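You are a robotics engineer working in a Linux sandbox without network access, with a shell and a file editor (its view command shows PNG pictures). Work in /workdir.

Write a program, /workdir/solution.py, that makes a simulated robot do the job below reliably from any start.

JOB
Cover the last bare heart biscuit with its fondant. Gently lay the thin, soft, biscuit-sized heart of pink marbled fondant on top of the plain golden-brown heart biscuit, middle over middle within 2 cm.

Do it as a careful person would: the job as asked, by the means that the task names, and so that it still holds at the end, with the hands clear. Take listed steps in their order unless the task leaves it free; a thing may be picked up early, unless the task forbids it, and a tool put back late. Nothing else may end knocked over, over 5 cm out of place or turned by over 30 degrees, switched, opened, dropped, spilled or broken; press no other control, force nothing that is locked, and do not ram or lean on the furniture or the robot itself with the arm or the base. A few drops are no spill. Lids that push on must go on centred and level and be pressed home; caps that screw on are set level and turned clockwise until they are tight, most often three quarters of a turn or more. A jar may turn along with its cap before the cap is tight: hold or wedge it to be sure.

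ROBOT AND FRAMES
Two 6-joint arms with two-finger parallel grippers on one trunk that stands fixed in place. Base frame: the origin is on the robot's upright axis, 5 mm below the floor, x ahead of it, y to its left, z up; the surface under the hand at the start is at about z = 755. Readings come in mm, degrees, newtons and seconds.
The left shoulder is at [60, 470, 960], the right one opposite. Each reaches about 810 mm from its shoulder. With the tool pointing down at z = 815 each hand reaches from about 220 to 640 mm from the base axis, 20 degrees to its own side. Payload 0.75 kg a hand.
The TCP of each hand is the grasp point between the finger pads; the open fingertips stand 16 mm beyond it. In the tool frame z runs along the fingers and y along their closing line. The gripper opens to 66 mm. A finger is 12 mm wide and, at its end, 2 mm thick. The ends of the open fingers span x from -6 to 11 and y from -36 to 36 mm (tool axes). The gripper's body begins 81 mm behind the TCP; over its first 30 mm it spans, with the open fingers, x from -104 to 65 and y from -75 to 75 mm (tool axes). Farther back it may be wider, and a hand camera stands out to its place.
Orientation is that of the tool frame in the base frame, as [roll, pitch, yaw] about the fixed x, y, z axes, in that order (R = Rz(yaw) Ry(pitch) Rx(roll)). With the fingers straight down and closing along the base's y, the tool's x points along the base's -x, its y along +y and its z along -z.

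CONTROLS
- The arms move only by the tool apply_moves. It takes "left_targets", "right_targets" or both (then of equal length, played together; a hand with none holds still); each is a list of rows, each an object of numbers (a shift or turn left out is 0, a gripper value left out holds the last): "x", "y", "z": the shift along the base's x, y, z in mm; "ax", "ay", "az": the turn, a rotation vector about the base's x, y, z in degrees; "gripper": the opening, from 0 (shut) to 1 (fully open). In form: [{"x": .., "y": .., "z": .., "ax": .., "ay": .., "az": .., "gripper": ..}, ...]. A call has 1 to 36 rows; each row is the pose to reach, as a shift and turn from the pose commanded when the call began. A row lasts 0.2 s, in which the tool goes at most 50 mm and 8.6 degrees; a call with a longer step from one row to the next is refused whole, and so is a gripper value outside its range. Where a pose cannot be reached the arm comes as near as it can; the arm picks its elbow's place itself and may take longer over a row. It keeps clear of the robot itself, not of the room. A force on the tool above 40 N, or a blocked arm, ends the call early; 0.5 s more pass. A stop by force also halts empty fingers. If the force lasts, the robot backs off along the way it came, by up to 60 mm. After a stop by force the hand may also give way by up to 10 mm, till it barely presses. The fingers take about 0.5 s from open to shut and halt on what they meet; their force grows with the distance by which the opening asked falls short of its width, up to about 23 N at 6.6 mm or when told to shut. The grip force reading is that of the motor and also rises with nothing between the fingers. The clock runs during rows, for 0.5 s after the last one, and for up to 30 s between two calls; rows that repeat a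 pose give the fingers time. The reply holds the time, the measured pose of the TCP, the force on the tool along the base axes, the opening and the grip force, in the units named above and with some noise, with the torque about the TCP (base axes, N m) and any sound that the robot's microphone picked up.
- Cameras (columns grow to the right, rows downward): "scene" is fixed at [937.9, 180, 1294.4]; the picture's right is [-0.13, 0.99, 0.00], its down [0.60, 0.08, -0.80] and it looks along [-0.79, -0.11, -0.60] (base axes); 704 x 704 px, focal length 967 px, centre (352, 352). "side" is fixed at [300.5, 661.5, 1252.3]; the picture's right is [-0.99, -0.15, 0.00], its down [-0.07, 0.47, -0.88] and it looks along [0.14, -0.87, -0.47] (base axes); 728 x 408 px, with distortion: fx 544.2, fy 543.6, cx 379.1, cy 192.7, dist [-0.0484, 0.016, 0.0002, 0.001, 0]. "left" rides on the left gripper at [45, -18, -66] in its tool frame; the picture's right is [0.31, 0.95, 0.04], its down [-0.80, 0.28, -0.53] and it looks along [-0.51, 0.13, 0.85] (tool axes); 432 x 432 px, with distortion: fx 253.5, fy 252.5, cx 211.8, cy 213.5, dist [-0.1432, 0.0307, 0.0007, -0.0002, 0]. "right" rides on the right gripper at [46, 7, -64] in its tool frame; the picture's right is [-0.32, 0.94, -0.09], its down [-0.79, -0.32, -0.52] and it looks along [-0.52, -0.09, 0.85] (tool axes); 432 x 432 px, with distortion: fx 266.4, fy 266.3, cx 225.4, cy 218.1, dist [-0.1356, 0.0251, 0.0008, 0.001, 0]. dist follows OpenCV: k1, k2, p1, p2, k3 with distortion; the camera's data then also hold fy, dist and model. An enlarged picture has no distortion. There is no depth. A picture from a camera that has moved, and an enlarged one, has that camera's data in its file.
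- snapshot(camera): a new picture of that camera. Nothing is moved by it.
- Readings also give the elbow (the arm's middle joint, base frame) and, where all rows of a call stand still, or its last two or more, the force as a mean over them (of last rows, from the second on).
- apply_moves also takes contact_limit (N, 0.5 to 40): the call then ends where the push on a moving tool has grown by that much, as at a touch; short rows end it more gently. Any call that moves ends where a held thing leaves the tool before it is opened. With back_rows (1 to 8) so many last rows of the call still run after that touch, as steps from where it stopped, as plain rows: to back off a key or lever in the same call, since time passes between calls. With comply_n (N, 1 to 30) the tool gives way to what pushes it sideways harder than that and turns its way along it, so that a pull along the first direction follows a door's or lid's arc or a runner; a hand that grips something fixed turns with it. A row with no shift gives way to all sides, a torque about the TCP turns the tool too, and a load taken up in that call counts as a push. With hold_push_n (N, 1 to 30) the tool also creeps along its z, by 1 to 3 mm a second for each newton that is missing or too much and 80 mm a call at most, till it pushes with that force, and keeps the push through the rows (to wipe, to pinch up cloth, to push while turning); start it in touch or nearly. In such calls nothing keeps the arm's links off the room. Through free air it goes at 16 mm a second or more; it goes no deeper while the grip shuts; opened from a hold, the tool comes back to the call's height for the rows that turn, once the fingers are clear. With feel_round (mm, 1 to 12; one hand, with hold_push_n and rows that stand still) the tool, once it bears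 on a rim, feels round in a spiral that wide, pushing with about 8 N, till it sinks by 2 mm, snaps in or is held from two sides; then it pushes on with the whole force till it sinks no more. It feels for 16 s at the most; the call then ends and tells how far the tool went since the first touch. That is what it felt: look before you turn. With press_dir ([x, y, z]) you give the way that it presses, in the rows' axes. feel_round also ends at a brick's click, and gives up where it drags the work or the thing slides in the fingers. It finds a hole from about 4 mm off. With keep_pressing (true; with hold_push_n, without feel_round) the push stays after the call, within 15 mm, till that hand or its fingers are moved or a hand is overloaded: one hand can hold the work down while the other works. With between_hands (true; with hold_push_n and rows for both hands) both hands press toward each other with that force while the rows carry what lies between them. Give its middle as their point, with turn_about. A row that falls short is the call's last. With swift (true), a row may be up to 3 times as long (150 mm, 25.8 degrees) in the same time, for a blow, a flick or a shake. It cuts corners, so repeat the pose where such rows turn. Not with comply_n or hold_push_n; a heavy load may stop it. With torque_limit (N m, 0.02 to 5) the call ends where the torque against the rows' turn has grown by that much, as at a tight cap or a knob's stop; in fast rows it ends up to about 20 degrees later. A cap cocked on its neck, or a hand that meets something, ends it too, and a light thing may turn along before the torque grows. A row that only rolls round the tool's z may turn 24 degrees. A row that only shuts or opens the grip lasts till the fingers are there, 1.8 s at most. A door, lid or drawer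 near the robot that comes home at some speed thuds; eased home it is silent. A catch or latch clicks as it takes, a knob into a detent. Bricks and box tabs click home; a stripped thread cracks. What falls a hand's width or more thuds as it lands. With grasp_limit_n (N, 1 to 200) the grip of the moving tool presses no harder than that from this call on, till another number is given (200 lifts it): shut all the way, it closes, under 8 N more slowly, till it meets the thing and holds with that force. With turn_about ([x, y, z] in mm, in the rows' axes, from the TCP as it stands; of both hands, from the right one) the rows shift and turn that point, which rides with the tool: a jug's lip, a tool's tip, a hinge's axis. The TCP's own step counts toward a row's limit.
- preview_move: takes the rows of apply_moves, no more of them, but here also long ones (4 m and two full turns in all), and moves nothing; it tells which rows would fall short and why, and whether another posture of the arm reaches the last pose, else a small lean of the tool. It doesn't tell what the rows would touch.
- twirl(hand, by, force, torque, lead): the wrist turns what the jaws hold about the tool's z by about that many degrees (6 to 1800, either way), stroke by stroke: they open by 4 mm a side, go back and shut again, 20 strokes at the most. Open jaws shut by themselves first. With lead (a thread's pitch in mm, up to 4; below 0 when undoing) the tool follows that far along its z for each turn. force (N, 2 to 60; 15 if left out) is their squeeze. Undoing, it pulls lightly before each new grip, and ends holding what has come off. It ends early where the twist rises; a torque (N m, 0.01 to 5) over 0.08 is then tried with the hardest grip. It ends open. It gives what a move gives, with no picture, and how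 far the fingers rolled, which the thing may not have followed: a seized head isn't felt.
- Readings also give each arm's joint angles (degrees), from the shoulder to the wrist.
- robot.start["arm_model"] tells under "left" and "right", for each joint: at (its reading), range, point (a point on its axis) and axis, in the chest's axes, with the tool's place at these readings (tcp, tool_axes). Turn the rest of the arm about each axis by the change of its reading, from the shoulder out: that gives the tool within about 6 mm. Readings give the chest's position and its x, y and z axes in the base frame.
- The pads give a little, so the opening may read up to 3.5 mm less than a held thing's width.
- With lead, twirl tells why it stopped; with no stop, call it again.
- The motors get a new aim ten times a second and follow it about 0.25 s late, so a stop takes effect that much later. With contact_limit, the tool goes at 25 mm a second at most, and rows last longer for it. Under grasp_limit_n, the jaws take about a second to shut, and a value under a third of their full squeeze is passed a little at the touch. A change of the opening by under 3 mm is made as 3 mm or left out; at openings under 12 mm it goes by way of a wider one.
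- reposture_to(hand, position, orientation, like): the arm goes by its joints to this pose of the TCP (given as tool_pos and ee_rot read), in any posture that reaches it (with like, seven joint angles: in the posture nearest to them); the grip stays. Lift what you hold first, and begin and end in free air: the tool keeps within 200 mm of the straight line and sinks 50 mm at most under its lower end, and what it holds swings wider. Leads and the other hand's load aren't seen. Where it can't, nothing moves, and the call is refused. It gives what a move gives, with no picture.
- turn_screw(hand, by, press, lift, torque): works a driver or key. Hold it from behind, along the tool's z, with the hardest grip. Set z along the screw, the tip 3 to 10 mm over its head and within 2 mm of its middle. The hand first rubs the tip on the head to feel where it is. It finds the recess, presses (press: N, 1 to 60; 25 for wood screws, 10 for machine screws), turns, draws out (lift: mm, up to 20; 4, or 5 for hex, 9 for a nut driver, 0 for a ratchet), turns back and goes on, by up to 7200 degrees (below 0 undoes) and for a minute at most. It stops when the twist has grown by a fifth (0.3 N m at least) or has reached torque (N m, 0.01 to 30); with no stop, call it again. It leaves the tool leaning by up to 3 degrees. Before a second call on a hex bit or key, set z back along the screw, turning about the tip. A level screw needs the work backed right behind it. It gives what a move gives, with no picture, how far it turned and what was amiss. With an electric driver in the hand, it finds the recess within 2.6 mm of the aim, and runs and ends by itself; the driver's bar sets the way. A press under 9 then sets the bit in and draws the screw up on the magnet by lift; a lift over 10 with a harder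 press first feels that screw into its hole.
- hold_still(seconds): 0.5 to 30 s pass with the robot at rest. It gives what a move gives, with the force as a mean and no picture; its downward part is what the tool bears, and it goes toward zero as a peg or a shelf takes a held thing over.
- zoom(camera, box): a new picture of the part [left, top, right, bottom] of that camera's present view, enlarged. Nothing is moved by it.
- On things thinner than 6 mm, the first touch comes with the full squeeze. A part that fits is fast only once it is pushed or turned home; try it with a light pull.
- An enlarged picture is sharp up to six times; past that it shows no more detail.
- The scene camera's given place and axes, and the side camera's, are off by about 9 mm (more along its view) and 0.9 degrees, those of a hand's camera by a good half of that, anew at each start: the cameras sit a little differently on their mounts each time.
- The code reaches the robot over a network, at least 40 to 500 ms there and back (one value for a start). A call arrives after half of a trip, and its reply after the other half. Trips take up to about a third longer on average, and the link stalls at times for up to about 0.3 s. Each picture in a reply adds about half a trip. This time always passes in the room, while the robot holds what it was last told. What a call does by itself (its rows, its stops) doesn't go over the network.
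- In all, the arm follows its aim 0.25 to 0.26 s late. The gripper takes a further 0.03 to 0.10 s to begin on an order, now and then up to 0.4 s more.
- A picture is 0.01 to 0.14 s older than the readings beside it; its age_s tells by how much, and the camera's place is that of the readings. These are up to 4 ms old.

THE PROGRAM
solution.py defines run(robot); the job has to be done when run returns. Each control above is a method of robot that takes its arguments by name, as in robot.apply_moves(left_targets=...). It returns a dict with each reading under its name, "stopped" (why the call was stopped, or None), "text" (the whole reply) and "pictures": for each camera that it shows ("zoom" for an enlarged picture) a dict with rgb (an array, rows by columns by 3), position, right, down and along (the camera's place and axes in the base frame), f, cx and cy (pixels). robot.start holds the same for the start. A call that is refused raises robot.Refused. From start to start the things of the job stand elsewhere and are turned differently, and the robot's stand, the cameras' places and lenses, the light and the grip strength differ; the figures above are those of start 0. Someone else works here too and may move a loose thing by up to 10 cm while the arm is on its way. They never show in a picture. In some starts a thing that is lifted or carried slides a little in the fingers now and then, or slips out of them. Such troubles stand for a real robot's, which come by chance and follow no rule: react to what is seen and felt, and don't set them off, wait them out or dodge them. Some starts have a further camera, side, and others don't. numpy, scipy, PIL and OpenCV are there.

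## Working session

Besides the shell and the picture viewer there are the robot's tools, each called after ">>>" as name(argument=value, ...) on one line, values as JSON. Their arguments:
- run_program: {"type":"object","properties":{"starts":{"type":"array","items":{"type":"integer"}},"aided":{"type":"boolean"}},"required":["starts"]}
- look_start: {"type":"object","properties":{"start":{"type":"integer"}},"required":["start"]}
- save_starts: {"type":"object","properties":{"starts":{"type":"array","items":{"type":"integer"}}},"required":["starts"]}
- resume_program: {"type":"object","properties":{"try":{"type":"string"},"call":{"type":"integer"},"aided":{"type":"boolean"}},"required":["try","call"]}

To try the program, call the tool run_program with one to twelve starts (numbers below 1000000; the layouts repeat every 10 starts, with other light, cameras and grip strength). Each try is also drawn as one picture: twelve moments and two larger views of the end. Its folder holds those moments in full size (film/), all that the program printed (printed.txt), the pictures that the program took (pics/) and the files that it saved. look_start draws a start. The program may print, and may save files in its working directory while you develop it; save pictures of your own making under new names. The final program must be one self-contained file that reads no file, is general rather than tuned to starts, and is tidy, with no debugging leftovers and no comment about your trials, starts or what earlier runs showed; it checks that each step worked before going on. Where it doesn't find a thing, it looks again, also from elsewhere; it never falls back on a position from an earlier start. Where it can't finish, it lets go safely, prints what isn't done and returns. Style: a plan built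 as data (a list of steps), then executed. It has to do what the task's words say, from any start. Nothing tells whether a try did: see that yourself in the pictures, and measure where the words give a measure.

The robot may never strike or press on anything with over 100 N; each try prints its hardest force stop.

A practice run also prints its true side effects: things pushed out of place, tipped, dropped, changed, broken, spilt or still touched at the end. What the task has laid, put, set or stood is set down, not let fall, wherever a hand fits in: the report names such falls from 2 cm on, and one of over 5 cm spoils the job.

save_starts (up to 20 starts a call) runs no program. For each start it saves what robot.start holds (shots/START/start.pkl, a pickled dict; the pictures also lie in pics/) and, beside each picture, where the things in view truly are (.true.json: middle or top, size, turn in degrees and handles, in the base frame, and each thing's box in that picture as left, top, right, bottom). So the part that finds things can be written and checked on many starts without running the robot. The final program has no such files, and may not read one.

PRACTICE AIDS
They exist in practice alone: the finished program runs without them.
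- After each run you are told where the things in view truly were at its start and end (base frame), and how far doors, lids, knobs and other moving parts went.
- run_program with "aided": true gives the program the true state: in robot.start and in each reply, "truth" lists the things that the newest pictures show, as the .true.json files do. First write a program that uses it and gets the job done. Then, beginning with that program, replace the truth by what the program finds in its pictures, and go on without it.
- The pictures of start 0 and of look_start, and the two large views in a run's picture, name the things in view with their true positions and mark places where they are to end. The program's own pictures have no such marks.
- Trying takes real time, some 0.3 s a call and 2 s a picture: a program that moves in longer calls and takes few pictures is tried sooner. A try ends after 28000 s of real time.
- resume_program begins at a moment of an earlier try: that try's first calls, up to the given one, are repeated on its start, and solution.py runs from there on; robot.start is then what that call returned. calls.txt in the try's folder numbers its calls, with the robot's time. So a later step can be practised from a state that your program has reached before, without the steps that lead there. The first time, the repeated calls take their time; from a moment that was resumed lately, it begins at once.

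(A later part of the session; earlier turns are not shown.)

```bash
cd /workdir && ls runs/037_start50 runs/037_start50/film runs/037_start50/pics; for d in runs/037_*; do echo == $d; cat $d/printed.txt; wc -l $d/calls.txt; done
```

```text
runs/037_start50:
calls.txt
film
film.png
pics
printed.txt
solution.py

runs/037_start50/film:
00_0s.png
01_8s.png
02_22s.png
03_28s.png
04_42s.png
05_55s.png
06_68s.png
07_80s.png
08_93s.png
09_99s.png
10_113s.png
11_121s.png

runs/037_start50/pics:
000_left.json
000_left.png
000_right.json
000_right.png
000_scene.json
000_scene.png
000_side.json
000_side.png
001_scene.json
001_scene.png
007_left.json
007_left.png
010_left.json
010_left.png
012_left.json
012_left.png
029_left.json
029_left.png
036_left.json
036_left.png
037_left.json
037_left.png
040_left.json
040_left.png
042_left.json
042_left.png
061_left.json
061_left.png
064_left.json
064_left.png
067_left.json
067_left.png
070_left.json
070_left.png
073_left.json
073_left.png
076_left.json
076_left.png
081_left.json
081_left.png
082_scene.json
082_scene.png
083_side.json
083_side.png
== runs/037_start50
Done: the fondant lies on the biscuit.
69 runs/037_start50/calls.txt
== runs/037_start51
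Done: the fondant lies on the biscuit.
78 runs/037_start51/calls.txt
== runs/037_start52
Done: the fondant lies on the biscuit.
70 runs/037_start52/calls.txt
== runs/037_start53
Done: the fondant lies on the biscuit.
125 runs/037_start53/calls.txt
== runs/037_start54
Done: the fondant lies on the biscuit.
74 runs/037_start54/calls.txt
== runs/037_start55
Done: the fondant lies on the biscuit.
113 runs/037_start55/calls.txt
== runs/037_start56
Done: the fondant lies on the biscuit.
72 runs/037_start56/calls.txt
== runs/037_start57
Done: the fondant lies on the biscuit.
77 runs/037_start57/calls.txt
== runs/037_start58
Done: the fondant lies on the biscuit.
73 runs/037_start58/calls.txt
== runs/037_start59
Done: the fondant lies on the biscuit.
78 runs/037_start59/calls.txt
```

```bash
cd /workdir && sed -n 1,420p solution.py
```

```text
"""Lay the fondant heart on the bare heart biscuit, middle over middle.

The fixed cameras find both hearts and the hand's camera places them exactly. The fingertips feel for
the fondant, pinch up a small fold in its middle, carry it low and set it down on the biscuit by touch.
Lengths are in mm and angles in degrees.
"""
import contextlib
import itertools
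from dataclasses import dataclass

import cv2
import numpy as np
from scipy import ndimage
from scipy.optimize import least_squares, minimize
from scipy.spatial import ConvexHull
from scipy.spatial.transform import Rotation

UP = np.array([0.0, 0.0, 1.0])
TABLE_Z = 752.0
TIP = np.array([7.0, 0.0, 16.0])


def turn(axis, degrees):
    return Rotation.from_rotvec(np.multiply(axis, degrees), degrees=True).as_matrix()


def rotvec(matrix):
    return Rotation.from_matrix(matrix).as_rotvec(degrees=True)


def wrap(degrees):
    return (degrees + 180.0) % 360.0 - 180.0


def bearing(vector):
    return np.degrees(np.arctan2(vector[..., 1], vector[..., 0]))


def disc(radius):
    size = 2 * max(1, int(round(radius))) + 1
    return cv2.getStructuringElement(cv2.MORPH_ELLIPSE, (size, size))


def grown(mask, radius):
    return cv2.dilate(mask.astype(np.uint8), disc(radius)) > 0


def opened(mask, radius):
    return cv2.morphologyEx(mask.astype(np.uint8), cv2.MORPH_OPEN, disc(radius)) > 0


@dataclass(frozen=True)
class Shape:
    """A flat heart: its radii about its middle, every 10 degrees from its point."""
    radii: tuple
    thickness: float
    rough_top: float

    def outside(self, x, y):
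        """Signed distance of points from the outline."""
        radii = np.array(self.radii + self.radii[:1])
        place = np.degrees(np.arctan2(y, x)) % 360.0 / 10.0
        radius = np.interp(place, np.arange(37), radii)
        slope = np.interp(place, np.arange(36) + 0.5, np.abs(np.diff(radii))) / np.radians(10.0)
        return (np.hypot(x, y) - radius) * radius / np.hypot(radius, slope)


FONDANT = Shape((
    35.2, 31.9, 27.2, 25.6, 24.7, 24.3, 24.7, 25.6, 27.3, 29.6, 31.9, 33.3, 33.4, 32.4, 30.0, 26.6, 22.4, 18.1,
    15.6, 19.8, 24.2, 27.5, 30.5, 32.9, 34.0, 33.8, 32.2, 29.8, 27.5, 25.7, 24.5, 23.8, 23.8, 24.8, 27.1, 30.3,
), 2.5, TABLE_Z + 9.0)
BISCUIT = Shape((
    34.9, 31.4, 29.0, 27.5, 27.0, 26.9, 27.3, 28.3, 29.6, 31.4, 32.8, 34.0, 34.2, 33.5, 32.0, 29.8, 26.9, 22.2,
    18.2, 21.4, 25.9, 29.6, 32.5, 34.6, 35.3, 34.9, 33.8, 31.8, 29.5, 27.7, 26.5, 26.1, 26.5, 27.5, 29.2, 31.6,
), 4.0, TABLE_Z + 23.0)


@dataclass
class Heart:
    """A heart as seen: middle of its top, bearing of its point, its normal, and how well it fits."""
    middle: np.ndarray
    yaw: float
    normal: np.ndarray
    seen: float
    agree: float
    top: "TopView"
    patch: np.ndarray


class View:
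    """A picture with its camera. slack is how far off it may see height (mm) and level (degrees)."""

    def __init__(self, picture, slack=(6.0, 0.7, 0.7)):
        self.slack = slack
        self.rgb = picture["rgb"]
        self.position = np.array(picture["position"], float)
        self.axes = np.array([picture[key] for key in ("right", "down", "along")], float)
        self.focal = np.array([picture["f"], picture.get("fy", picture["f"])])
        self.centre = np.array([picture["cx"], picture["cy"]])
        self.dist = np.zeros(5) if picture.get("dist") is None else np.array(picture["dist"])
        self.screens = []
        self.neutral = 0.0

    def slopes(self, points):
        local = (np.asarray(points) - self.position) @ self.axes.T
        return local[..., :2] / np.maximum(local[..., 2:], 1.0)

    def project(self, points):
        x, y = np.moveaxis(np.clip(self.slopes(points), -1.6, 1.6), -1, 0)
        k1, k2, p1, p2, k3 = self.dist
        r2 = x * x + y * y
        gain = 1 + r2 * (k1 + r2 * (k2 + r2 * k3))
        bent = [x * gain + 2 * p1 * x * y + p2 * (r2 + 2 * x * x),
                y * gain + 2 * p2 * x * y + p1 * (r2 + 2 * y * y)]
        return np.stack(bent, -1) * self.focal + self.centre

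    def at_level(self, point, level):
        """Where the line of sight through point comes to this height."""
        ray = point - self.position
        return self.position + ray * (level - self.position[2]) / ray[2]

    def sees(self, points):
        """Which points are in the picture and not behind one of its screens."""
        pixels, slopes = self.project(points), self.slopes(points)
        seen = ((pixels >= 1) & (pixels <= np.array(self.rgb.shape[1::-1]) - 2)).all(-1)
        seen &= np.linalg.norm(slopes, axis=-1) < 1.35
        for corners in self.screens:
            sides = ConvexHull(self.slopes(corners)).equations
            seen &= (slopes @ sides[:, :2].T + sides[:, 2]).max(-1) > 0.015
        return seen


class TopView:
    """A picture redrawn on a level plane, as warmth (log red over blue) and log brightness."""

    def __init__(self, view, middle, half, cell):
        self.view, self.cell = view, cell
        steps = np.arange(-half, half, cell)
        self.points = np.stack(np.meshgrid(steps, steps, 0.0), -1)[:, :, 0] + middle
        pixels = view.project(self.points).astype(np.float32)
        self.visible = view.sees(self.points)
        smooth = cv2.GaussianBlur(view.rgb.astype(np.float32), (0, 0), 0.8)
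        logs = np.log(cv2.remap(smooth, pixels, None, cv2.INTER_LINEAR) + 6.0)
        self.warmth = logs[..., 0] - logs[..., 2] - view.neutral
        self.light = logs.mean(-1)
        self.blue = opened(self.visible & (self.warmth < -0.27), 0.8 / cell)
        self.golden = opened(self.visible & (self.warmth > 0.38), 1.0 / cell)

    def backdrop(self):
        """What is surely neither heart: the blue board and the rack's mesh."""
        wires = ndimage.black_tophat(self.light, size=int(3.0 / self.cell) + 1) > 0.15
        mesh = ~opened(~(wires & self.visible), 6.0 / self.cell)
        return self.blue | opened(mesh & self.visible & ~self.golden, 4.0 / self.cell)

    def on_board(self):
        """What lies within the blue board's outline."""
        board = np.zeros(self.blue.shape, np.uint8)
        labels, _ = ndimage.label(self.blue)
        broad = np.unique(labels[opened(self.blue, 7 / self.cell)])
        if len(broad):
            cells = cv2.findNonZero(np.isin(labels, broad).astype(np.uint8))
            cv2.fillConvexPoly(board, cv2.convexHull(cells), 1)
        return board > 0

    def pale_patches(self):
        """Compact patches of about a biscuit's size that stand out light from what is round them, best first."""
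        plain = self.visible & ~self.blue & ~self.golden
        if not plain.any():
            return []
        levels = np.arange(np.median(self.light[plain]), self.light[plain].max(), 0.08)
        rated = []
        for mask in [plain & self.on_board()] + [plain & (self.light > level) for level in levels]:
            labels, _ = ndimage.label(opened(mask, 2.0 / self.cell))
            areas = np.bincount(labels.ravel()) * self.cell ** 2
            areas[np.r_[0, labels[0], labels[-1], labels[:, 0], labels[:, -1]]] = 0
            for index in np.flatnonzero((areas > 800) & (areas < 4200)):
                patch = ndimage.binary_fill_holes(mask & grown(labels == index, 2.0 / self.cell))
                spread = np.linalg.eigvalsh(np.cov(self.points[patch][:, :2].T)) ** 0.5
                ring = grown(patch, 3.0 / self.cell) & ~grown(patch, 2.0 / self.cell)
                inside = ndimage.maximum_filter(self.light * patch, size=int(10.0 / self.cell))
                apart = self.visible & (~plain | (self.light < inside - 0.3))
                rating = apart[ring].mean() + 0.5 * (~self.visible)[ring].mean()
                if spread[0] > 7.0 and spread[1] < 24.0 and rating > 0.7:
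                    rated.append((rating + 0.4 * min(areas[index] / 2400.0, 1.0), patch))
        patches = []
        for _, patch in sorted(rated, key=lambda item: -item[0]):
            if not any((patch & better).any() for better in patches):
                patches.append(patch)
        return patches

    def golden_patches(self):
        """The biscuits, those that touch parted from each other."""
        mask = ndimage.binary_fill_holes(self.golden)
        cores, count = ndimage.label(ndimage.distance_transform_edt(mask) * self.cell > 11.0)
        away, nearest = ndimage.distance_transform_edt(cores == 0, return_indices=True)
        owner = cores[tuple(nearest)] * (mask & (away * self.cell < 24.0))
        return [owner == index for index in range(1, count + 1)]

    def rim(self, patch):
        """Points on the patch's edge, leaving out where it goes out of sight."""
        edge = patch & ~ndimage.binary_erosion(patch, border_value=1) & ~grown(~self.visible, 2.0 / self.cell)
        return self.points[edge][::max(1, edge.sum() // 150)]


def neutral_of(view):
    """The warmth that the grey of table and rack has in this camera."""
    top = TopView(view, [480, 50, TABLE_Z], 250, 3)
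    lit = top.visible & (top.light > np.median(top.light[top.visible]) - 0.8)
    return np.median(top.warmth[lit & (top.warmth > -0.2) & (top.warmth < 0.48)])


def fit_heart(shape, top, patch, rim):
    """The pose of a heart whose silhouette has these rim points."""
    eye, slack, middle = top.view.position, top.view.slack, top.points[patch].mean(0)
    rays = rim - eye

    def faces(pose):
        frame = turn([pose[4], pose[5], 0.0], 1.0) @ turn(UP, pose[3])
        origin, local = (eye - pose[:3]) @ frame, rays @ frame
        return [(origin + local * ((z - origin[2]) / local[:, 2:])).T[:2] for z in (0.0, -shape.thickness)]

    def misses(pose):
        return np.minimum(*(shape.outside(*face) for face in faces(pose)))

    def residuals(pose, scale):
        miss = misses(pose)
        prior = np.array([pose[2] - middle[2], pose[4], pose[5]]) / slack
        return np.r_[miss / np.sqrt(1 + (miss / scale) ** 2) / np.sqrt(len(miss)), 0.1 * prior]

    starts = sorted((np.r_[middle, yaw, 0.0, 0.0] for yaw in range(0, 360, 20)),
                    key=lambda pose: np.std(misses(pose)))
    rough = min((least_squares(residuals, pose, args=(4.0,), max_nfev=15) for pose in starts[:6]),
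                key=lambda fit: fit.cost)
    pose = least_squares(residuals, rough.x, args=(1.0,), max_nfev=30).x
    close = np.abs(misses(pose)) < 1.2
    sectors = np.unique(bearing(faces(pose)[0].T[close]) // 10)
    return Heart(pose[:3], wrap(pose[3]), turn([pose[4], pose[5], 0.0], 1.0) @ UP,
                 len(sectors) / 36.0, close.mean(), top, patch)


def fit_patches(top, shape, patches):
    """The hearts that fit these patches, the best fit first."""
    outlines = [(patch, top.rim(patch)) for patch in patches if patch.sum() * top.cell ** 2 < 6000]
    hearts = [fit_heart(shape, top, patch, rim) for patch, rim in outlines if len(rim) > 40]
    return sorted(hearts, key=lambda heart: -heart.seen * heart.agree)


def find_biscuit(top):
    """The bare heart biscuit, or None."""
    hearts = fit_patches(top, BISCUIT, top.golden_patches())
    return next((heart for heart in hearts if heart.seen > 0.55 and heart.agree > 0.72), None)


def find_fondant(top, handled):
    """The fondant, or None. Once it has been handled, it need not have its shape."""
    hearts = fit_patches(top, FONDANT, top.pale_patches())
    return next((heart for heart in hearts if handled or (heart.seen > 0.55 and heart.agree > 0.65)), None)


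def finger_corners(side, width, back):
    """The corners of a finger's section (tool frame), so far back from its end."""
    front, rear, thick = 8.3 + 0.215 * back, -1.5 - 0.143 * back, 2.2 + 0.405 * back
    inner, outer, z = side * width / 2, side * (width / 2 + thick), TIP[2] - back
    return np.array([[front, outer, z], [front, inner, z], [rear, inner, z], [rear, outer, z]])


def finger_contrast(view, tcp, rotation, width):
    """A function that rates shifts of a hand's camera (tool frame) by how well the fingers' edges then fit."""
    points, ways = [], []
    for side in (-1, 1):
        end, root = finger_corners(side, width, 0.0), finger_corners(side, width, 20.0)
        for start, stop, count in ((root[0], end[0], 14), (end[1], end[2], 8), (end[2], root[2], 14)):
            points += [start + (stop - start) * (i + 0.5) / count for i in range(count)]
            ways += [side * (stop - start)] * count
    points, ways = np.array(points) @ rotation.T + tcp, np.array(ways) @ rotation.T
    along = view.project(points + 0.01 * ways) - view.project(points)
    outward = along[:, ::-1] * [-1, 1] / np.linalg.norm(along, axis=1, keepdims=True)
    light = np.log(cv2.GaussianBlur(view.rgb.mean(2), (0, 0), 1.2) + 10.0)

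    def contrast(shifts, gap):
        pixels = view.project(points - (shifts @ rotation.T)[:, None])
        beside, within = (ndimage.map_coordinates(light.T, np.moveaxis(pixels + way * outward, -1, 0),
                                                  order=1, mode="nearest") for way in (gap, -gap))
        return np.tanh(2.0 * (beside - within)).mean(1)

    return contrast


class Mount:
    """How far a hand's camera sits from its given place (tool frame), from where it sees the open fingers."""

    def __init__(self):
        self.contrasts, self.scores, self.shift = [], 0.0, np.zeros(3)

    def refine(self, view, tcp, rotation, width):
        shifts = np.mgrid[-13:14, -13:14, -26:27:2].reshape(3, -1).T @ view.axes @ rotation
        self.contrasts.append(finger_contrast(view, tcp, rotation, width))
        self.scores = self.scores + self.contrasts[-1](shifts, 3.0)
        rough = shifts[self.scores.argmax()]
        options = {"initial_simplex": rough + np.eye(4, 3), "xatol": 0.05, "fatol": 1e-3}
        self.shift = minimize(lambda shift: -sum(contrast(shift[None], 2.0)[0] for contrast in self.contrasts),
                              rough, method="Nelder-Mead", options=options).x


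def find_stand(view):
    """Where the phone stand's pole rises from its dark foot, or None."""
    cell = 4.0
    top = TopView(view, [560, 0, TABLE_Z + 10], 440, cell)
    if top.visible.mean() < 0.1:
        return None
    solid = ndimage.grey_closing(top.light, size=3)
    dark = top.visible & (solid < np.median(solid[top.visible]) - 0.45)

    def count(mask, radius):
        return cv2.filter2D(mask.astype(np.float32), -1, disc(radius / cell), borderType=cv2.BORDER_CONSTANT)

    foot = count(dark, 60) / (count(top.visible, 60) + 100)
    around = (count(dark, 115) - count(dark, 85) + 50) / (count(top.visible, 115) - count(top.visible, 85) + 100)
    score = (foot - around) * (top.points[..., 0] > 280)
    best = np.unravel_index(score.argmax(), score.shape)
    return top.points[best] if score[best] > 0.55 else None


def track_biscuit(view, middle, yaw):
    """The shift that best fits a partly hidden biscuit, and the shares of it that show golden and missing."""
    top = TopView(view, middle, 75, 0.75)
    x, y, _ = np.moveaxis((top.points - middle) @ turn(UP, yaw), -1, 0)
    outline = (BISCUIT.outside(x, y) < 0).astype(np.float32)
    outline /= outline.sum()
    golden, missing = (cv2.filter2D(mask.astype(np.float32), -1, outline) for mask in (top.golden, top.backdrop()))
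    score = np.where(np.hypot(x, y) < 35, golden - missing - 0.003 * np.hypot(x, y), -np.inf)
    best = np.unravel_index(score.argmax(), score.shape)
    return top.points[best] - middle, golden[best], missing[best]


def changed_area(before, after, place):
    """How much (square mm) of what lies round place has changed colour between two views."""
    one, other = (TopView(view, place, 50, 0.5) for view in (before, after))
    differs = (np.abs(one.warmth - other.warmth) > 0.2) & one.visible & other.visible
    return opened(differs, 2).sum() * one.cell ** 2


FULL_OPENING = 66.0
SHOULDER, ELBOW, WRIST, ROLL = 1, 2, 4, 5


class Failed(Exception):
    """A step didn't work."""


class Slipped(Failed):
    """The fondant has left the fingers."""


def leaning(azimuth, lean):
    """The tool pointing down and leaning out along azimuth, its closing line level."""
    return turn(UP, azimuth) @ turn([0, -1, 0], lean) @ np.diag([-1.0, 1.0, -1.0])


def lean_of(rotation):
    return np.degrees(np.arccos(min(-rotation[2, 2], 1.0)))


def twist(rotation):
    """The part of a rotation that is about the z axis, in degrees."""
    _, _, z, w = Rotation.from_matrix(rotation).as_quat()
    return wrap(2 * np.degrees(np.arctan2(z, w)))


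def eased(count):
    """Parts of a way, one a row, that start and end slowly."""
    return 0.5 - 0.5 * np.cos(np.pi * np.arange(1, count + 1) / count)


class Arm:
    """One arm. Moves are planned for the fingertips, and take up the slack of the soft joints."""

    def __init__(self, robot, hand):
        self.robot, self.hand = robot, hand
        model = robot.start["arm_model"][hand]
        used = [i for i, (low, high) in enumerate(model["range"]) if high > low]
        chest, axes = np.array(robot.start["chest position"]), np.array(robot.start["chest axes"])
        self.home = np.array(model["at"])[used]
        self.limits = np.array(model["range"])[used]
        self.pivots = np.array(model["point"])[used] @ axes + chest
        self.axes = np.array(model["axis"])[used] @ axes
        self.home_tcp = np.array(model["tcp"]) @ axes + chest
        self.home_rotation = Rotation.from_matrix((np.array(model["tool_axes"]) @ axes).T).as_matrix()
        if self.axes[ROLL] @ self.home_rotation[:, 2] < 0:
            self.axes[ROLL], self.home[ROLL] = -self.axes[ROLL], -self.home[ROLL]
        self.slack = np.array([0.3, 2.5, 0.9, 0.3, 0.6, 0.3])
        self.joints = self.home.copy()
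        self.read(robot.start)
        self.aim, self.drive = self.joints.copy(), np.zeros(6)
        view = View(robot.start["pictures"][hand])
        self.neutral, self.mount = neutral_of(view), Mount()
        self.mount.refine(view, self.tcp, self.rotation, self.width)

    def read(self, reply):
        self.tcp = np.array(reply[self.hand + "_tool_pos"])
        self.rotation = Rotation.from_euler("xyz", reply[self.hand + "_ee_rot"], degrees=True).as_matrix()
        self.tip = self.tcp + self.rotation @ TIP
        self.width = reply[self.hand + "_width"]
        self.force = np.array(reply.get(self.hand + "_mean force", reply[self.hand + "_force"]))
        self.joints = self.inverse(self.tcp, self.rotation, self.joints)

    def forward(self, joints):
        """The TCP, the tool's rotation and the Jacobian at these joint angles."""
        rotation, shift, pivots, axes = np.eye(3), np.zeros(3), [], []
        for pivot, axis, change in zip(self.pivots, self.axes, joints - self.home):
            pivots.append(rotation @ pivot + shift)
            axes.append(rotation @ axis)
            rotation = rotation @ turn(axis, change)
            shift = pivots[-1] - rotation @ pivot
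        tcp = rotation @ self.home_tcp + shift
        return tcp, rotation @ self.home_rotation, np.hstack([np.cross(axes, tcp - pivots), axes]).T

    def inverse(self, tcp, rotation, joints):
        weights = np.array([1.0, 1.0, 1.0, 200.0, 200.0, 200.0])
        for _ in range(60):
```

```bash
cd /workdir && sed -n 420,760p solution.py
```

```text
        for _ in range(60):
            at, facing, jacobian = self.forward(joints)
            miss = weights * np.r_[tcp - at, np.radians(rotvec(rotation @ facing.T))]
            if np.linalg.norm(miss) < 0.02:
                break
            jacobian *= weights[:, None]
            step = np.degrees(np.linalg.solve(jacobian.T @ jacobian + 9.0 * np.eye(6), jacobian.T @ miss))
            joints = joints + step / max(1.0, np.abs(step).max() / 10.0)
        return joints

    def wrist_for(self, tip, rotation):
        length = np.linalg.norm(self.home_tcp - self.pivots[WRIST])
        return tip - rotation @ (TIP + [0.0, 0.0, length])

    def reaches(self, tip, rotation):
        """Whether the pose leaves the shoulder short of its end and the elbow bent, less so at the utmost lean."""
        shoulder, elbow, wrist = self.pivots[[SHOULDER, ELBOW, WRIST]]
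        upper, fore = np.linalg.norm(elbow - shoulder), np.linalg.norm(wrist - elbow)

        def upper_arm_angle(to):
            span = np.linalg.norm(to)
            bend = np.arccos((upper ** 2 + span ** 2 - fore ** 2) / (2 * upper * span))
            return np.degrees(np.arccos(to[2] / span) - bend)

        wanted = self.wrist_for(tip, rotation) - shoulder
        stretch = np.interp(lean_of(rotation), [16, 28, 36, 50], [0.963, 0.975, 0.975, 0.988])
        if np.linalg.norm(wanted) > stretch * (upper + fore):
            return False
        angle = self.home[SHOULDER] + upper_arm_angle(wanted) - upper_arm_angle(wrist - shoulder)
        return angle < self.limits[SHOULDER, 1] - 4.5

    def play(self, aims, opening=None, **options):
        """Command these joint angles, one a row. Returns why that was stopped, or None."""
        for first in range(0, len(aims), 36):
            tcp, rotation, _ = self.forward(self.aim)
            rows = []
            for self.aim in aims[first:first + 36]:
                at, facing, _ = self.forward(self.aim)
                change = np.r_[at - tcp, rotvec(facing @ rotation.T)]
                rows.append(dict(zip(("x", "y", "z", "ax", "ay", "az"), change.round(3).tolist())))
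                if opening is not None:
                    rows[-1]["gripper"] = opening / FULL_OPENING
            reply = self.robot.apply_moves(**{self.hand + "_targets": rows}, **options)
            self.joints = self.aim.copy()
            self.read(reply)
            if reply["stopped"]:
                self.aim, self.drive = self.joints.copy(), np.zeros(6)
                return reply["stopped"]
        return None

    def move(self, tip, rotation=None, pace=20.0, opening=None, rest=1):
        """Take the fingertips straight to tip, by about pace mm a row.

        The joints' friction alone can read as a force that stops a move, so it is taken up again, slower.
        """
        rotation = self.rotation if rotation is None else rotation
        for slowing in (1.0, 0.6, 0.4):
            stopped = self.play(self.path(tip, rotation, pace * slowing, rest), opening)
            if not stopped:
                return
        raise Failed(f"a move was stopped: {stopped}")

    def split(self, tip, rotation):
        """The way to a pose as a swing of the tool's axis and a roll about it, and the last joint's angle there."""
        roll = twist(self.rotation.T @ rotation)
        unrolled = rotation @ turn(UP, -roll)
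        before = self.inverse(tip - unrolled @ TIP, unrolled, self.joints)[ROLL]
        after = wrap(before + roll)
        return rotvec(unrolled @ self.rotation.T), after - before, after

    def path(self, tip, rotation, pace, rest):
        """The joint angles to command for a straight move, each joint led by its slack."""
        swing, roll, _ = self.split(tip, rotation)
        count = int(max(np.linalg.norm(tip - self.tip) / pace, np.linalg.norm([*swing, roll]) / 4.5)) + 1
        before, was_driven = self.joints, self.drive
        lag, joints, aims = self.aim - before, before, [self.aim]
        for part in eased(count):
            facing = turn(swing, part) @ self.rotation @ turn(UP, roll * part)
            ahead = self.inverse(self.tip + part * (tip - self.tip) - facing @ TIP, facing, joints)
            moving = np.abs(ahead - joints) > 0.06
            self.drive = np.where(moving, np.sign(ahead - joints), self.drive)
            joints = np.where(moving, ahead, joints)
            aim = ahead + lag + self.slack * (self.drive - was_driven) / 2
            (at, facing, _), (last_at, last_facing, _) = self.forward(aim), self.forward(aims[-1])
            pieces = int(max(np.linalg.norm(at - last_at) / 45, np.linalg.norm(rotvec(facing @ last_facing.T)) / 8)) + 1
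            aims += list(np.linspace(aims[-1], aim, pieces + 1)[1:])
        return aims[1:] + aims[-1:] * rest

    def grip(self, opening, **options):
        self.play([self.aim] * 3, opening, **options)

    def look(self):
        """A new picture of the hand's camera, with the fingers screened off."""
        picture = self.robot.snapshot(camera=self.hand)["pictures"][self.hand]
        if len(self.mount.contrasts) < 4:
            self.mount.refine(View(picture), self.tcp, self.rotation, self.width)
        view = View(picture, slack=(8.0, 3.0, 3.0))
        view.position += self.rotation @ self.mount.shift
        view.neutral = self.neutral
        for side in (-1, 1):
            corners = np.vstack([finger_corners(side, self.width, back) for back in (0.0, 68.0)])
            view.screens.append(corners @ self.rotation.T + self.tcp)
        return view


RELEASE_OPENINGS, LOOKING_OPENING = (8.0, 18.0, 28.0), 44.0
GRIP_FORCE = 4.0
GIVE_AT_TOUCH = 6.0  # leaning fingertips slide on along the tool as they come to bear
CARRY_HEIGHT = 33.0  # of the fingertips over the biscuit's top
BISCUIT_OVER_FONDANT = 14.5  # top of the biscuit on its rack over that of the fondant on its board
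MOST_TILT = 24  # of the held fondant
GOOD_MISS, MOST_MISS, MOST_NUDGE = 11.0, 14.0, 30.0
MOST_FAILURES = 10
POLE_TO_ARM, POLE_TO_BODY, POLE_TO_PATH = 90.0, 135.0, 180.0
BODY_CORNERS = np.array([[x, y, -81.0] for x in (-104, 65) for y in (-75, 75)]) - TIP


def flat(vector):
    return vector * [1.0, 1.0, 0.0]


def apart(one, other):
    return np.linalg.norm(flat(one - other))


def ring(middle, radius):
    return np.array([middle + radius * turn(UP, angle)[:, 0] for angle in range(0, 360, 15)])


def first(things):
    return next((thing for thing in things if thing), None)


def nearest_on(start, end, point):
    """The point of a straight way that is nearest to an upright line through point."""
    way = flat(end - start)
    return start + (end - start) * np.clip((point - start) @ way / max(way @ way, 1.0), 0.0, 1.0)


def middle_at(heart, level):
    """Where the middle of a heart's patch is if it lies at this height."""
    return heart.top.view.at_level(heart.top.points[heart.patch].mean(0), level)


def bite_for(rotation):
    """How wide to pinch: a wide bite creases the fondant, but leaning fingertips gather less of it."""
    return float(np.interp(lean_of(rotation), [14.0, 35.0], [16.0, 22.0]))


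@dataclass
class Hold:
    """Where and how the fondant was pinched, and its bearing and offset from the fingertips then."""
    place: np.ndarray
    rotation: np.ndarray
    yaw: float
    offset: np.ndarray


class Job:
    """What is known of the scene, and the steps that work on it."""

    def __init__(self, robot):
        self.robot = robot
        self.arms = [Arm(robot, hand) for hand in ("left", "right")]
        views = {camera: View(picture) for camera, picture in robot.start["pictures"].items()}
        self.fixed = {camera: neutral_of(views[camera]) for camera in ("scene", "side") if camera in views}
        poles = [find_stand(views[camera]) for camera in (*self.fixed, "right")]
        poles = [pole for pole in poles if pole is not None]
        self.pole = self.surveyed_pole = np.median(poles, axis=0) if poles else None
        self.arm = self.fondant = self.biscuit = self.surveyed = self.pinching = self.laying = None
        self.hold = self.board_level = None
        self.pinches, self.fell_short = 0, []

    # Moving about

    def allows(self, arm, tip, rotation):
        """Whether the arm can work in this pose and a little above it, clear of the rack and the stand's pole."""
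        if (BODY_CORNERS @ rotation[2]).min() < 17:
            return False
        if self.pole is not None:
            link = nearest_on(arm.pivots[SHOULDER], arm.wrist_for(tip, rotation), self.pole)
            if apart(link, self.pole) < POLE_TO_ARM or apart(tip - 110 * rotation[:, 2], self.pole) < POLE_TO_BODY:
                return False
        return arm.reaches(tip, rotation) and arm.reaches(tip + 50 * UP, rotation)

    def posture(self, arm, tip, least_lean=0):
        """The most upright rotation with a level closing line in which the arm can work at tip, or None."""
        outward = bearing(tip - arm.pivots[SHOULDER])
        for lean in range(least_lean, 52, 2):
            if arm.reaches(tip, leaning(outward, lean)):
                for aside in sorted(range(-70, 71, 10), key=abs):
                    if self.allows(arm, tip, leaning(outward + aside, lean)):
                        return leaning(outward + aside, lean)
        return None

    def upright(self, tip):
        """The working arm's most upright rotation at tip, or else the one it has."""
        rotation = self.posture(self.arm, tip)
        return self.arm.rotation if rotation is None else rotation

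    def pinch_pose(self, arm):
        """Where and how the arm can pinch the fondant: in its middle, or a little short of it. Else None."""
        inward = turn(UP, bearing(arm.pivots[SHOULDER] - self.fondant.middle))[:, 0]
        for short in (0, 4, 8, 12):
            place = self.fondant.middle + short * inward
            rotation = self.posture(arm, place, 10)
            if rotation is not None:
                return place, rotation
        return None

    def out_of_reach(self, thing):
        self.fell_short.append(self.arm)
        return Failed(f"the {thing} is out of this hand's reach")

    def travel(self, arm, tip, rotation, opening=None):
        """A long move that gives the stand's pole a wide berth."""
        if self.pole is not None:
            for end in (arm.tip, tip):
                near = nearest_on(arm.tip, end, self.pole)
                gap = apart(near, self.pole)
                if gap < POLE_TO_PATH - 15 and apart(near, tip) > 20:
                    arm.move(near + flat(near - self.pole) * (POLE_TO_PATH / gap - 1))
        arm.move(tip, rotation, opening=opening)

    def rise(self, arm):
        """Take the hand well up from the work."""
        if arm.tip[2] < TABLE_Z + 120:
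            arm.move(arm.tip + 25 * UP, pace=6)
            above = flat(arm.tip) + (TABLE_Z + 150) * UP
            arm.move(above, self.posture(arm, above, 16))

    def park(self, arm):
        place = np.array([220.0, np.copysign(250.0, arm.pivots[SHOULDER, 1]), 990.0])
        if np.linalg.norm(arm.tip - place) > 60:
            self.rise(arm)
            self.travel(arm, place, leaning(0, 0))

    def descend(self, place, rotation, doubt, firmness, approach=15 * UP):
        """Lower the fingertips, at last in small steps, until they bear lightly on what lies at place.

        A touch shows as the tips trailing their command while the upward force grows; firmness is the
        sum of the two (mm and N) at which to stop, and doubt how far off the height of place may be.
        """
        arm, level, step = self.arm, place[2], 1.2
        arm.move(place + doubt * UP + approach, rotation, pace=4)
        arm.move(place + (doubt + 5) * UP, rotation, pace=3, rest=2)
        free, trail = arm.force[2], 0.0
        for _ in range(45):
            before = arm.tip[2]
            arm.move(arm.tip - step * UP, rest=2)
            trail = max(0.0, trail + step - (before - arm.tip[2]) - 0.1)
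            load = trail + min(arm.force[2] - free, trail + 1.0)
            if load > (firmness if arm.tip[2] < level + doubt else firmness + 7):
                return
            if trail < 0.3:
                free = arm.force[2]
        raise Failed("the fingertips met nothing")

    def ease_up(self, place, height):
        """Raise the fingertips slowly until they are this high over place."""
        for _ in range(6):
            if self.arm.tip[2] < place[2] + height:
                self.arm.move(flat(place) + (self.arm.tip[2] + 6) * UP, pace=2)

    def carry_level(self):
        return self.board_level + BISCUIT_OVER_FONDANT + CARRY_HEIGHT

    def clings(self, place, opening):
        """Open the fingers further and back, and tell whether the fondant at place went along with one of them."""
        before = self.arm.look()
        self.arm.grip(opening + 10)
        after = self.arm.look()
        self.arm.grip(opening)
        return changed_area(before, after, place) > 40

    def comes_free(self, place, opening):
        """Lift the fingers by stages while working them loose, and tell whether the fondant stayed behind."""
        for height in (7, 14, 22):
            self.ease_up(place, height)
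            if all(self.clings(place, opening) for _ in range(7)):
                return False
        return True

    def release(self):
        """Let go of the fondant. If its fold clings to one finger, rest both on it, level, and part them further."""
        arm, place = self.arm, self.arm.tip
        self.hold, self.fondant.middle = None, place.copy()
        for opening in RELEASE_OPENINGS:
            arm.grip(opening)
            if self.comes_free(place, opening):
                return
            tilted = abs(arm.rotation[2, 1]) > np.sin(np.radians(8))
            self.descend(place, self.upright(place) if tilted else arm.rotation, 3, 8, approach=(5 + 4 * tilted) * UP)
        arm.grip(LOOKING_OPENING)
        self.ease_up(place, 22)

    def put_back(self):
        """Set the fondant down where it was taken, if the hand holds it."""
        if self.hold is not None:
            place, rotation = self.hold.place, self.hold.rotation
            self.arm.move(flat(place) + self.carry_level() * UP, rotation, pace=7)
            self.descend(place, rotation, 6, 7)
            self.release()

    # Looking

    def fixed_views(self):
        for camera, neutral in self.fixed.items():
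            view = View(self.robot.snapshot(camera=camera)["pictures"][camera])
            view.neutral = neutral
            yield view

    def overviews(self):
        """Views of the whole table: as things stand, then with the arms out of the way, then by each hand."""
        yield from self.fixed_views()
        for arm in self.arms:
            self.park(arm)
        yield from self.fixed_views()
        for arm in self.arms:
            for azimuth in (0, -30, 30):
                lookout, rotation = np.array([400.0, 0.0, TABLE_Z + 190]), leaning(azimuth, 10)
                if self.allows(arm, lookout, rotation):
                    self.travel(arm, lookout, rotation, FULL_OPENING)
                    yield arm.look()
            self.park(arm)

    def hand_views(self, place, radius):
        """The hand's views of a place and its surroundings: from here, then from other sides."""
        arm = self.arm
        yield arm.look()
        for aside in (0, 90, -90, 180):
            tip = place + turn(UP, bearing(arm.pivots[SHOULDER] - place) + aside) @ [radius, 0.0, 100.0]
            rotation = self.posture(arm, tip)
            if rotation is not None:
                arm.move(tip, rotation, pace=10)
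                yield arm.look()

    def views_round(self, place):
        """The hand's views of a place, each followed by those of the fixed cameras."""
        for view in self.hand_views(place, 85.0):
            yield view
```

```bash
cd /workdir && sed -n 760,1070p solution.py
```

```text
            yield view
            yield from self.fixed_views()

    def check_hold(self):
        """A picture from the hand, after making sure that more than board, rack or biscuit shows at the fingertips."""
        arm, view = self.arm, self.arm.look()
        below = arm.tip - 8 * UP
        top = TopView(view, below, 30, 0.5)
        spot = top.visible & (np.linalg.norm(top.points - below, axis=-1) < 13)
        carried = flat(arm.tip - self.fondant.middle)
        share = (top.backdrop() | (top.warmth > 0.5))[spot].mean()
        if share > 0.7:
            self.hold = None
            self.fondant.middle += carried / 2
            raise Slipped("the fondant isn't in the fingers")
        self.fondant.middle += carried
        return view

    def look_past_fondant(self):
        """A picture from the hand with the hanging fondant screened off too."""
        view = self.check_hold()
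        view.screens.append(np.vstack([ring(self.arm.tip, 30), ring(self.arm.tip - 18 * UP, 27)]))
        return view

    def viewpoint(self, view, place, tried):
        """A new pose at carrying height, best turned as for laying, that shows most of a biscuit at place."""
        arm, rated, laying = self.arm, [], self.laying_rotation()
        above = flat(place) + self.carry_level() * UP
        tips = np.vstack([ring(above, 42)[1::2], ring(above, 56)[::2], ring(above, 72)[1::2], ring(above, 86)[::2]])
        for tip in (tip for tip in tips if all(apart(tip, other) > 45 for other in tried)):
            for rank, rotation in enumerate((laying, self.hold.rotation, self.posture(arm, tip))):
                if rotation is not None and self.allows(arm, tip, rotation):
                    seen = view.sees((ring(place, 42) - tip) @ rotation @ arm.rotation.T + arm.tip).mean()
                    rated.append((seen - 0.001 * apart(tip, arm.tip) - 0.1 * rank, tip, rotation))
        if not rated:
            raise Failed("the biscuit wasn't found within this hand's reach")
        return max(rated, key=lambda item: item[0])[1:]

    def resting_level(self, heart):
        """The height of a handled fondant by what it lies on, since its outline no longer tells it."""
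        top = heart.top
        around = grown(heart.patch, 4 / top.cell) & ~grown(heart.patch, 2 / top.cell) & top.visible
        on_board = top.on_board()[heart.patch].mean()
        return self.board_level + 11 * (1 - on_board) + 6 * min(1.0, 3 * top.golden[around].mean())

    # The steps

    def survey(self):
        self.put_back()
        fondant = biscuit = None
        for view in self.overviews():
            fondant = fondant or find_fondant(TopView(view, [540, 0, FONDANT.rough_top], 280, 1.0), False)
            biscuit = biscuit or find_biscuit(TopView(view, [540, 0, BISCUIT.rough_top], 280, 1.0))
            if fondant and biscuit:
                fondant.middle[2], biscuit.middle[2] = FONDANT.rough_top, BISCUIT.rough_top
                self.fondant, self.biscuit, self.pole = fondant, biscuit, self.surveyed_pole
                self.surveyed = fondant.middle.copy()
                return
        raise Failed("the two hearts weren't both seen")

    def choose_hand(self):
        """Take the hand that has to lean least to reach both hearts, and park the other."""
        self.put_back()

        def merit(arm):
            pinching, laying = self.pinch_pose(arm), self.posture(arm, self.biscuit.middle)
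            if pinching is None or laying is None:
                return -np.inf
            lean = max(lean_of(pinching[1]), lean_of(laying))
            short = apart(pinching[0], self.fondant.middle)
            return 8 * (arm is self.arm) - lean - short - 80 * self.fell_short.count(arm)

        idle, arm = sorted(self.arms, key=merit)
        if merit(arm) == -np.inf:
            raise Failed("neither hand reaches both hearts")
        if arm is not self.arm:
            self.arm, self.pole = arm, self.surveyed_pole
        self.park(idle)

    def reconcile(self):
        """The arm's readings and the fixed cameras disagree; carry what that makes at the fondant over to the rest."""
        if self.surveyed is not None and apart(self.fondant.middle, self.surveyed) < 55:
            shift = 0.6 * flat(self.fondant.middle - self.surveyed)
            self.biscuit.middle += shift
            self.pole = None if self.pole is None else self.pole + shift
        self.surveyed = None

    def sight_fondant(self):
        """Close in on the fondant with a picture at each distance, until the open fingers stand level before it."""
        arm, handled = self.arm, self.pinches > 0
        distances = [85, 42, 30]
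        for _ in range(9):
            last, pose = self.fondant, self.pinch_pose(arm)
            if pose is None:
                raise self.out_of_reach("fondant")
            place, rotation = pose
            if len(distances) < 3 and not handled:
                rotation = turn(np.cross(UP, rotation[:, 1]), np.degrees(rotation[:, 1] @ last.normal)) @ rotation
            tip = place - rotation @ [15, 0, distances.pop(0) + 10 * handled]
            self.travel(arm, tip, rotation, LOOKING_OPENING if distances else bite_for(rotation))
            heart = find_fondant(TopView(arm.look(), last.middle, 85, 0.5), handled)
            if heart is None:
                distances = [85, 42, 30]
                tops = (TopView(view, last.middle, 160, 1.0) for view in self.views_round(last.middle))
                heart = first(find_fondant(top, handled) for top in tops)
                if heart is None:
                    raise Failed("the fondant wasn't found")
                heart.middle = middle_at(heart, last.middle[2])
            if handled:
                heart.middle = middle_at(heart, self.resting_level(heart))
            if len(distances) < 2 and apart(heart.middle, last.middle) > 15:
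                distances = [42, 30]
            self.fondant, self.pinching = heart, (place - last.middle, rotation)
            self.reconcile()
            if not distances:
                return
        raise Failed("the fondant doesn't stay in one place")

    def touch_fondant(self):
        """Set the open fingertips on the fondant, and anew if a picture shows them off its middle."""
        arm, heart, handled = self.arm, self.fondant, self.pinches > 0
        short, rotation = self.pinching
        place = heart.middle + short - GIVE_AT_TOUCH * flat(rotation[:, 2])
        for tries_left in (2, 1, 0):
            self.descend(place, rotation, 8 if handled else 3, 8 + min(self.pinches, 3))
            level = arm.tip[2] + FONDANT.thickness / 2
            if handled:
                heart.middle = middle_at(heart, level)
                return
            self.board_level = arm.tip[2]
            top = TopView(arm.look(), flat(arm.tip) + level * UP, 70, 0.5)
            top.visible &= ~grown(top.golden, 2 / top.cell)
            seen = find_fondant(top, True)
            if seen and seen.seen > 0.4 and seen.agree > 0.7 and abs(wrap(seen.yaw - heart.yaw)) < 20:
                heart.middle = seen.top.view.at_level(seen.middle, level)
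            offset = flat(heart.middle + short - arm.tip)
            if np.linalg.norm(offset) < 5.5 or not tries_left:
                return
            place = flat(place) + offset + level * UP
            self.ease_up(arm.tip, 10)

    def pinch(self):
        arm, heart = self.arm, self.fondant
        self.pinches += 1
        arm.grip(0.0, grasp_limit_n=GRIP_FORCE)
        arm.grip(0.0)
        self.hold = Hold(arm.tip, arm.rotation, heart.yaw, flat(heart.middle - arm.tip))
        if arm.width > RELEASE_OPENINGS[0]:
            self.release()
            raise Failed("the fingers didn't shut")

    def lift(self):
        arm, hold = self.arm, self.hold
        arm.move(arm.tip + 18 * UP, pace=3)
        arm.move(flat(hold.place) + self.carry_level() * UP, hold.rotation, pace=5)
        self.check_hold()

    def sight_biscuit(self):
        """Carry the fondant to beside the biscuit and place the biscuit by a picture from there."""
        view, tried = self.look_past_fondant(), []
        for _ in range(8):
            last = flat(self.biscuit.middle) + (self.board_level + BISCUIT_OVER_FONDANT) * UP
            tip, rotation = self.viewpoint(view, last, tried)
            self.arm.move(tip, rotation, pace=7)
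            tried.append(tip)
            view = self.look_past_fondant()
            heart = find_biscuit(TopView(view, last, 140, 0.6))
            if heart and apart(heart.middle, last) < 35:
                heart.middle[2] = (heart.middle[2] + last[2]) / 2
                self.biscuit = heart
                return
            heart = heart or first(find_biscuit(TopView(other, last, 200, 1.0)) for other in self.fixed_views())
            if heart and apart(heart.middle, last) > 30:
                self.biscuit, tried = heart, []
        raise Failed("the biscuit wasn't found")

    def laying_rotation(self):
        """The rotation that turns the held heart most like the biscuit while tilting it little."""
        arm, hold, biscuit = self.arm, self.hold, self.biscuit

        def cost(option):
            askew, tilt = option
            return min(abs(askew), 65) + 0.05 * abs(wrap(biscuit.yaw - hold.yaw + askew)) + 0.04 * tilt ** 2

        for askew, tilt in sorted(itertools.product(range(-180, 180, 10), range(0, MOST_TILT + 1, 4)), key=cost):
            level = turn(UP, biscuit.yaw - hold.yaw + askew) @ hold.rotation
            for rotation in turn(ring(0.0, 1.0), tilt) @ level:
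                if self.allows(arm, biscuit.middle, rotation):
                    if abs(arm.split(biscuit.middle, rotation)[2]) < arm.limits[ROLL, 1] - 8:
                        return rotation
        raise self.out_of_reach("biscuit")

    def line_up(self):
        """Hold the fondant over the biscuit, turned for laying, and make sure that the biscuit is still there."""
        arm, biscuit = self.arm, self.biscuit
        for _ in range(3):
            self.laying = rotation = self.laying_rotation()
            ahead = -20 * rotation[:, 0]
            above = ahead + rotation[:, 2] * (CARRY_HEIGHT - ahead[2]) / rotation[2, 2]
            arm.move(biscuit.middle + above, rotation, pace=7)
            shift, golden, missing = track_biscuit(self.check_hold(), biscuit.middle, biscuit.yaw)
            if golden < 0.08 or missing > 0.08:
                break
            biscuit.middle = biscuit.middle + shift
            if np.linalg.norm(shift) < (15 if arm.reaches(biscuit.middle, rotation) else 6):
                return
        raise Failed("the biscuit isn't where it was")

    def lay(self):
        """The low edge of a tilted heart is set down first and the rest is drawn away from it."""
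        change = self.laying @ self.hold.rotation.T
        place = self.biscuit.middle + FONDANT.thickness * UP - turn(UP, twist(change)) @ self.hold.offset
        self.descend(place, self.laying, 7, 7, approach=15 * UP + 18 * flat(change @ UP))
        self.biscuit.middle[2] = self.arm.tip[2] - FONDANT.thickness

    def measure_miss(self):
        """The way from the fondant's middle to the biscuit's, by what shows of the biscuit round it from overhead."""
        arm, biscuit = self.arm, self.biscuit
        place, rotation = biscuit.middle + FONDANT.thickness * UP, self.upright(biscuit.middle)
        arm.move(biscuit.middle - rotation @ [8, 0, 60], rotation, pace=8, opening=LOOKING_OPENING)
        heart = first(find_fondant(TopView(view, place, 90, 0.5), True) for view in self.hand_views(place, 35.0))
        if heart is None:
            raise Failed("the fondant isn't seen on the biscuit")
        heart.middle = middle_at(heart, place[2] + FONDANT.thickness)
        self.fondant, view = heart, heart.top.view
        views = itertools.chain([view], self.fixed_views())
        bare = first(find_biscuit(TopView(other, biscuit.middle, 160, 1.0)) for other in views)
        if bare and apart(bare.middle, heart.middle) > 50:
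            self.biscuit = bare
            raise Failed("the biscuit lies bare")
        shift, _, missing = track_biscuit(view, flat(heart.middle) + biscuit.middle[2] * UP, biscuit.yaw)
        if missing > 0.1 or apart(heart.middle, biscuit.middle) > 45:
            raise Failed("the fondant lies beside the biscuit")
        return shift

    def nudge(self, shift):
        """Slide the fondant over the biscuit, with the fingertips resting on it between the two middles."""
        arm, rotation = self.arm, self.upright(self.biscuit.middle)
        place = self.fondant.middle + shift / 2 - FONDANT.thickness * UP - GIVE_AT_TOUCH * flat(rotation[:, 2])
        arm.grip(RELEASE_OPENINGS[0])
        self.descend(place, rotation, 7, 7)
        place = arm.tip + shift
        arm.move(place - UP, pace=2)
        self.ease_up(place, 15)

    def inspect(self):
        """Measure how the two hearts lie, and put a small miss right."""
        for nudges_left in (3, 2, 1, 0):
            shift = self.measure_miss()
            if np.linalg.norm(shift) < (GOOD_MISS if nudges_left else MOST_MISS):
                return
            if np.linalg.norm(shift) > MOST_NUDGE or not nudges_left:
                raise Failed("the fondant isn't middle over middle on the biscuit")
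            self.nudge(shift)

    def withdraw(self):
        for arm in self.arms:
            self.rise(arm)

    def give_up(self):
        """Set down what the hand holds and take it away, as far as that can be done."""
        for action in (self.put_back, self.withdraw):
            with contextlib.suppress(Failed, self.robot.Refused):
                action()


@dataclass(frozen=True)
class Step:
    """A step, and the steps to go on from if it fails or if the fondant slips in it."""
    name: str
    action: object
    if_failed: object
    if_slipped: object = Job.choose_hand


PLAN = [
    Step("find the two hearts", Job.survey, Job.survey),
    Step("choose a hand", Job.choose_hand, Job.survey),
    Step("sight the fondant", Job.sight_fondant, Job.choose_hand),
    Step("set the fingertips on its middle", Job.touch_fondant, Job.choose_hand),
    Step("pinch the fondant", Job.pinch, Job.choose_hand),
    Step("lift the fondant", Job.lift, Job.choose_hand),
    Step("sight the biscuit", Job.sight_biscuit, Job.choose_hand),
    Step("line the fondant up with the biscuit", Job.line_up, Job.sight_biscuit, Job.inspect),
    Step("lay the fondant on the biscuit", Job.lay, Job.sight_biscuit),
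    Step("let go of it", Job.release, Job.inspect),
    Step("check that it lies middle over middle", Job.inspect, Job.choose_hand),
    Step("take the hand away", Job.withdraw, Job.withdraw),
]


def run(robot):
    job, actions = Job(robot), [step.action for step in PLAN]
    index = failures = 0
    while index < len(PLAN):
        step = PLAN[index]
        try:
            step.action(job)
            index += 1
        except (Failed, robot.Refused) as trouble:
            print(f"Couldn't {step.name}: {trouble}")
            index = actions.index(step.if_slipped if isinstance(trouble, Slipped) else step.if_failed)
            failures += 1
            if failures == MOST_FAILURES:
                job.give_up()
                print("Not done:", "; ".join(step.name for step in PLAN[index:]))
                return
    print("Done: the fondant lies on the biscuit.")
```

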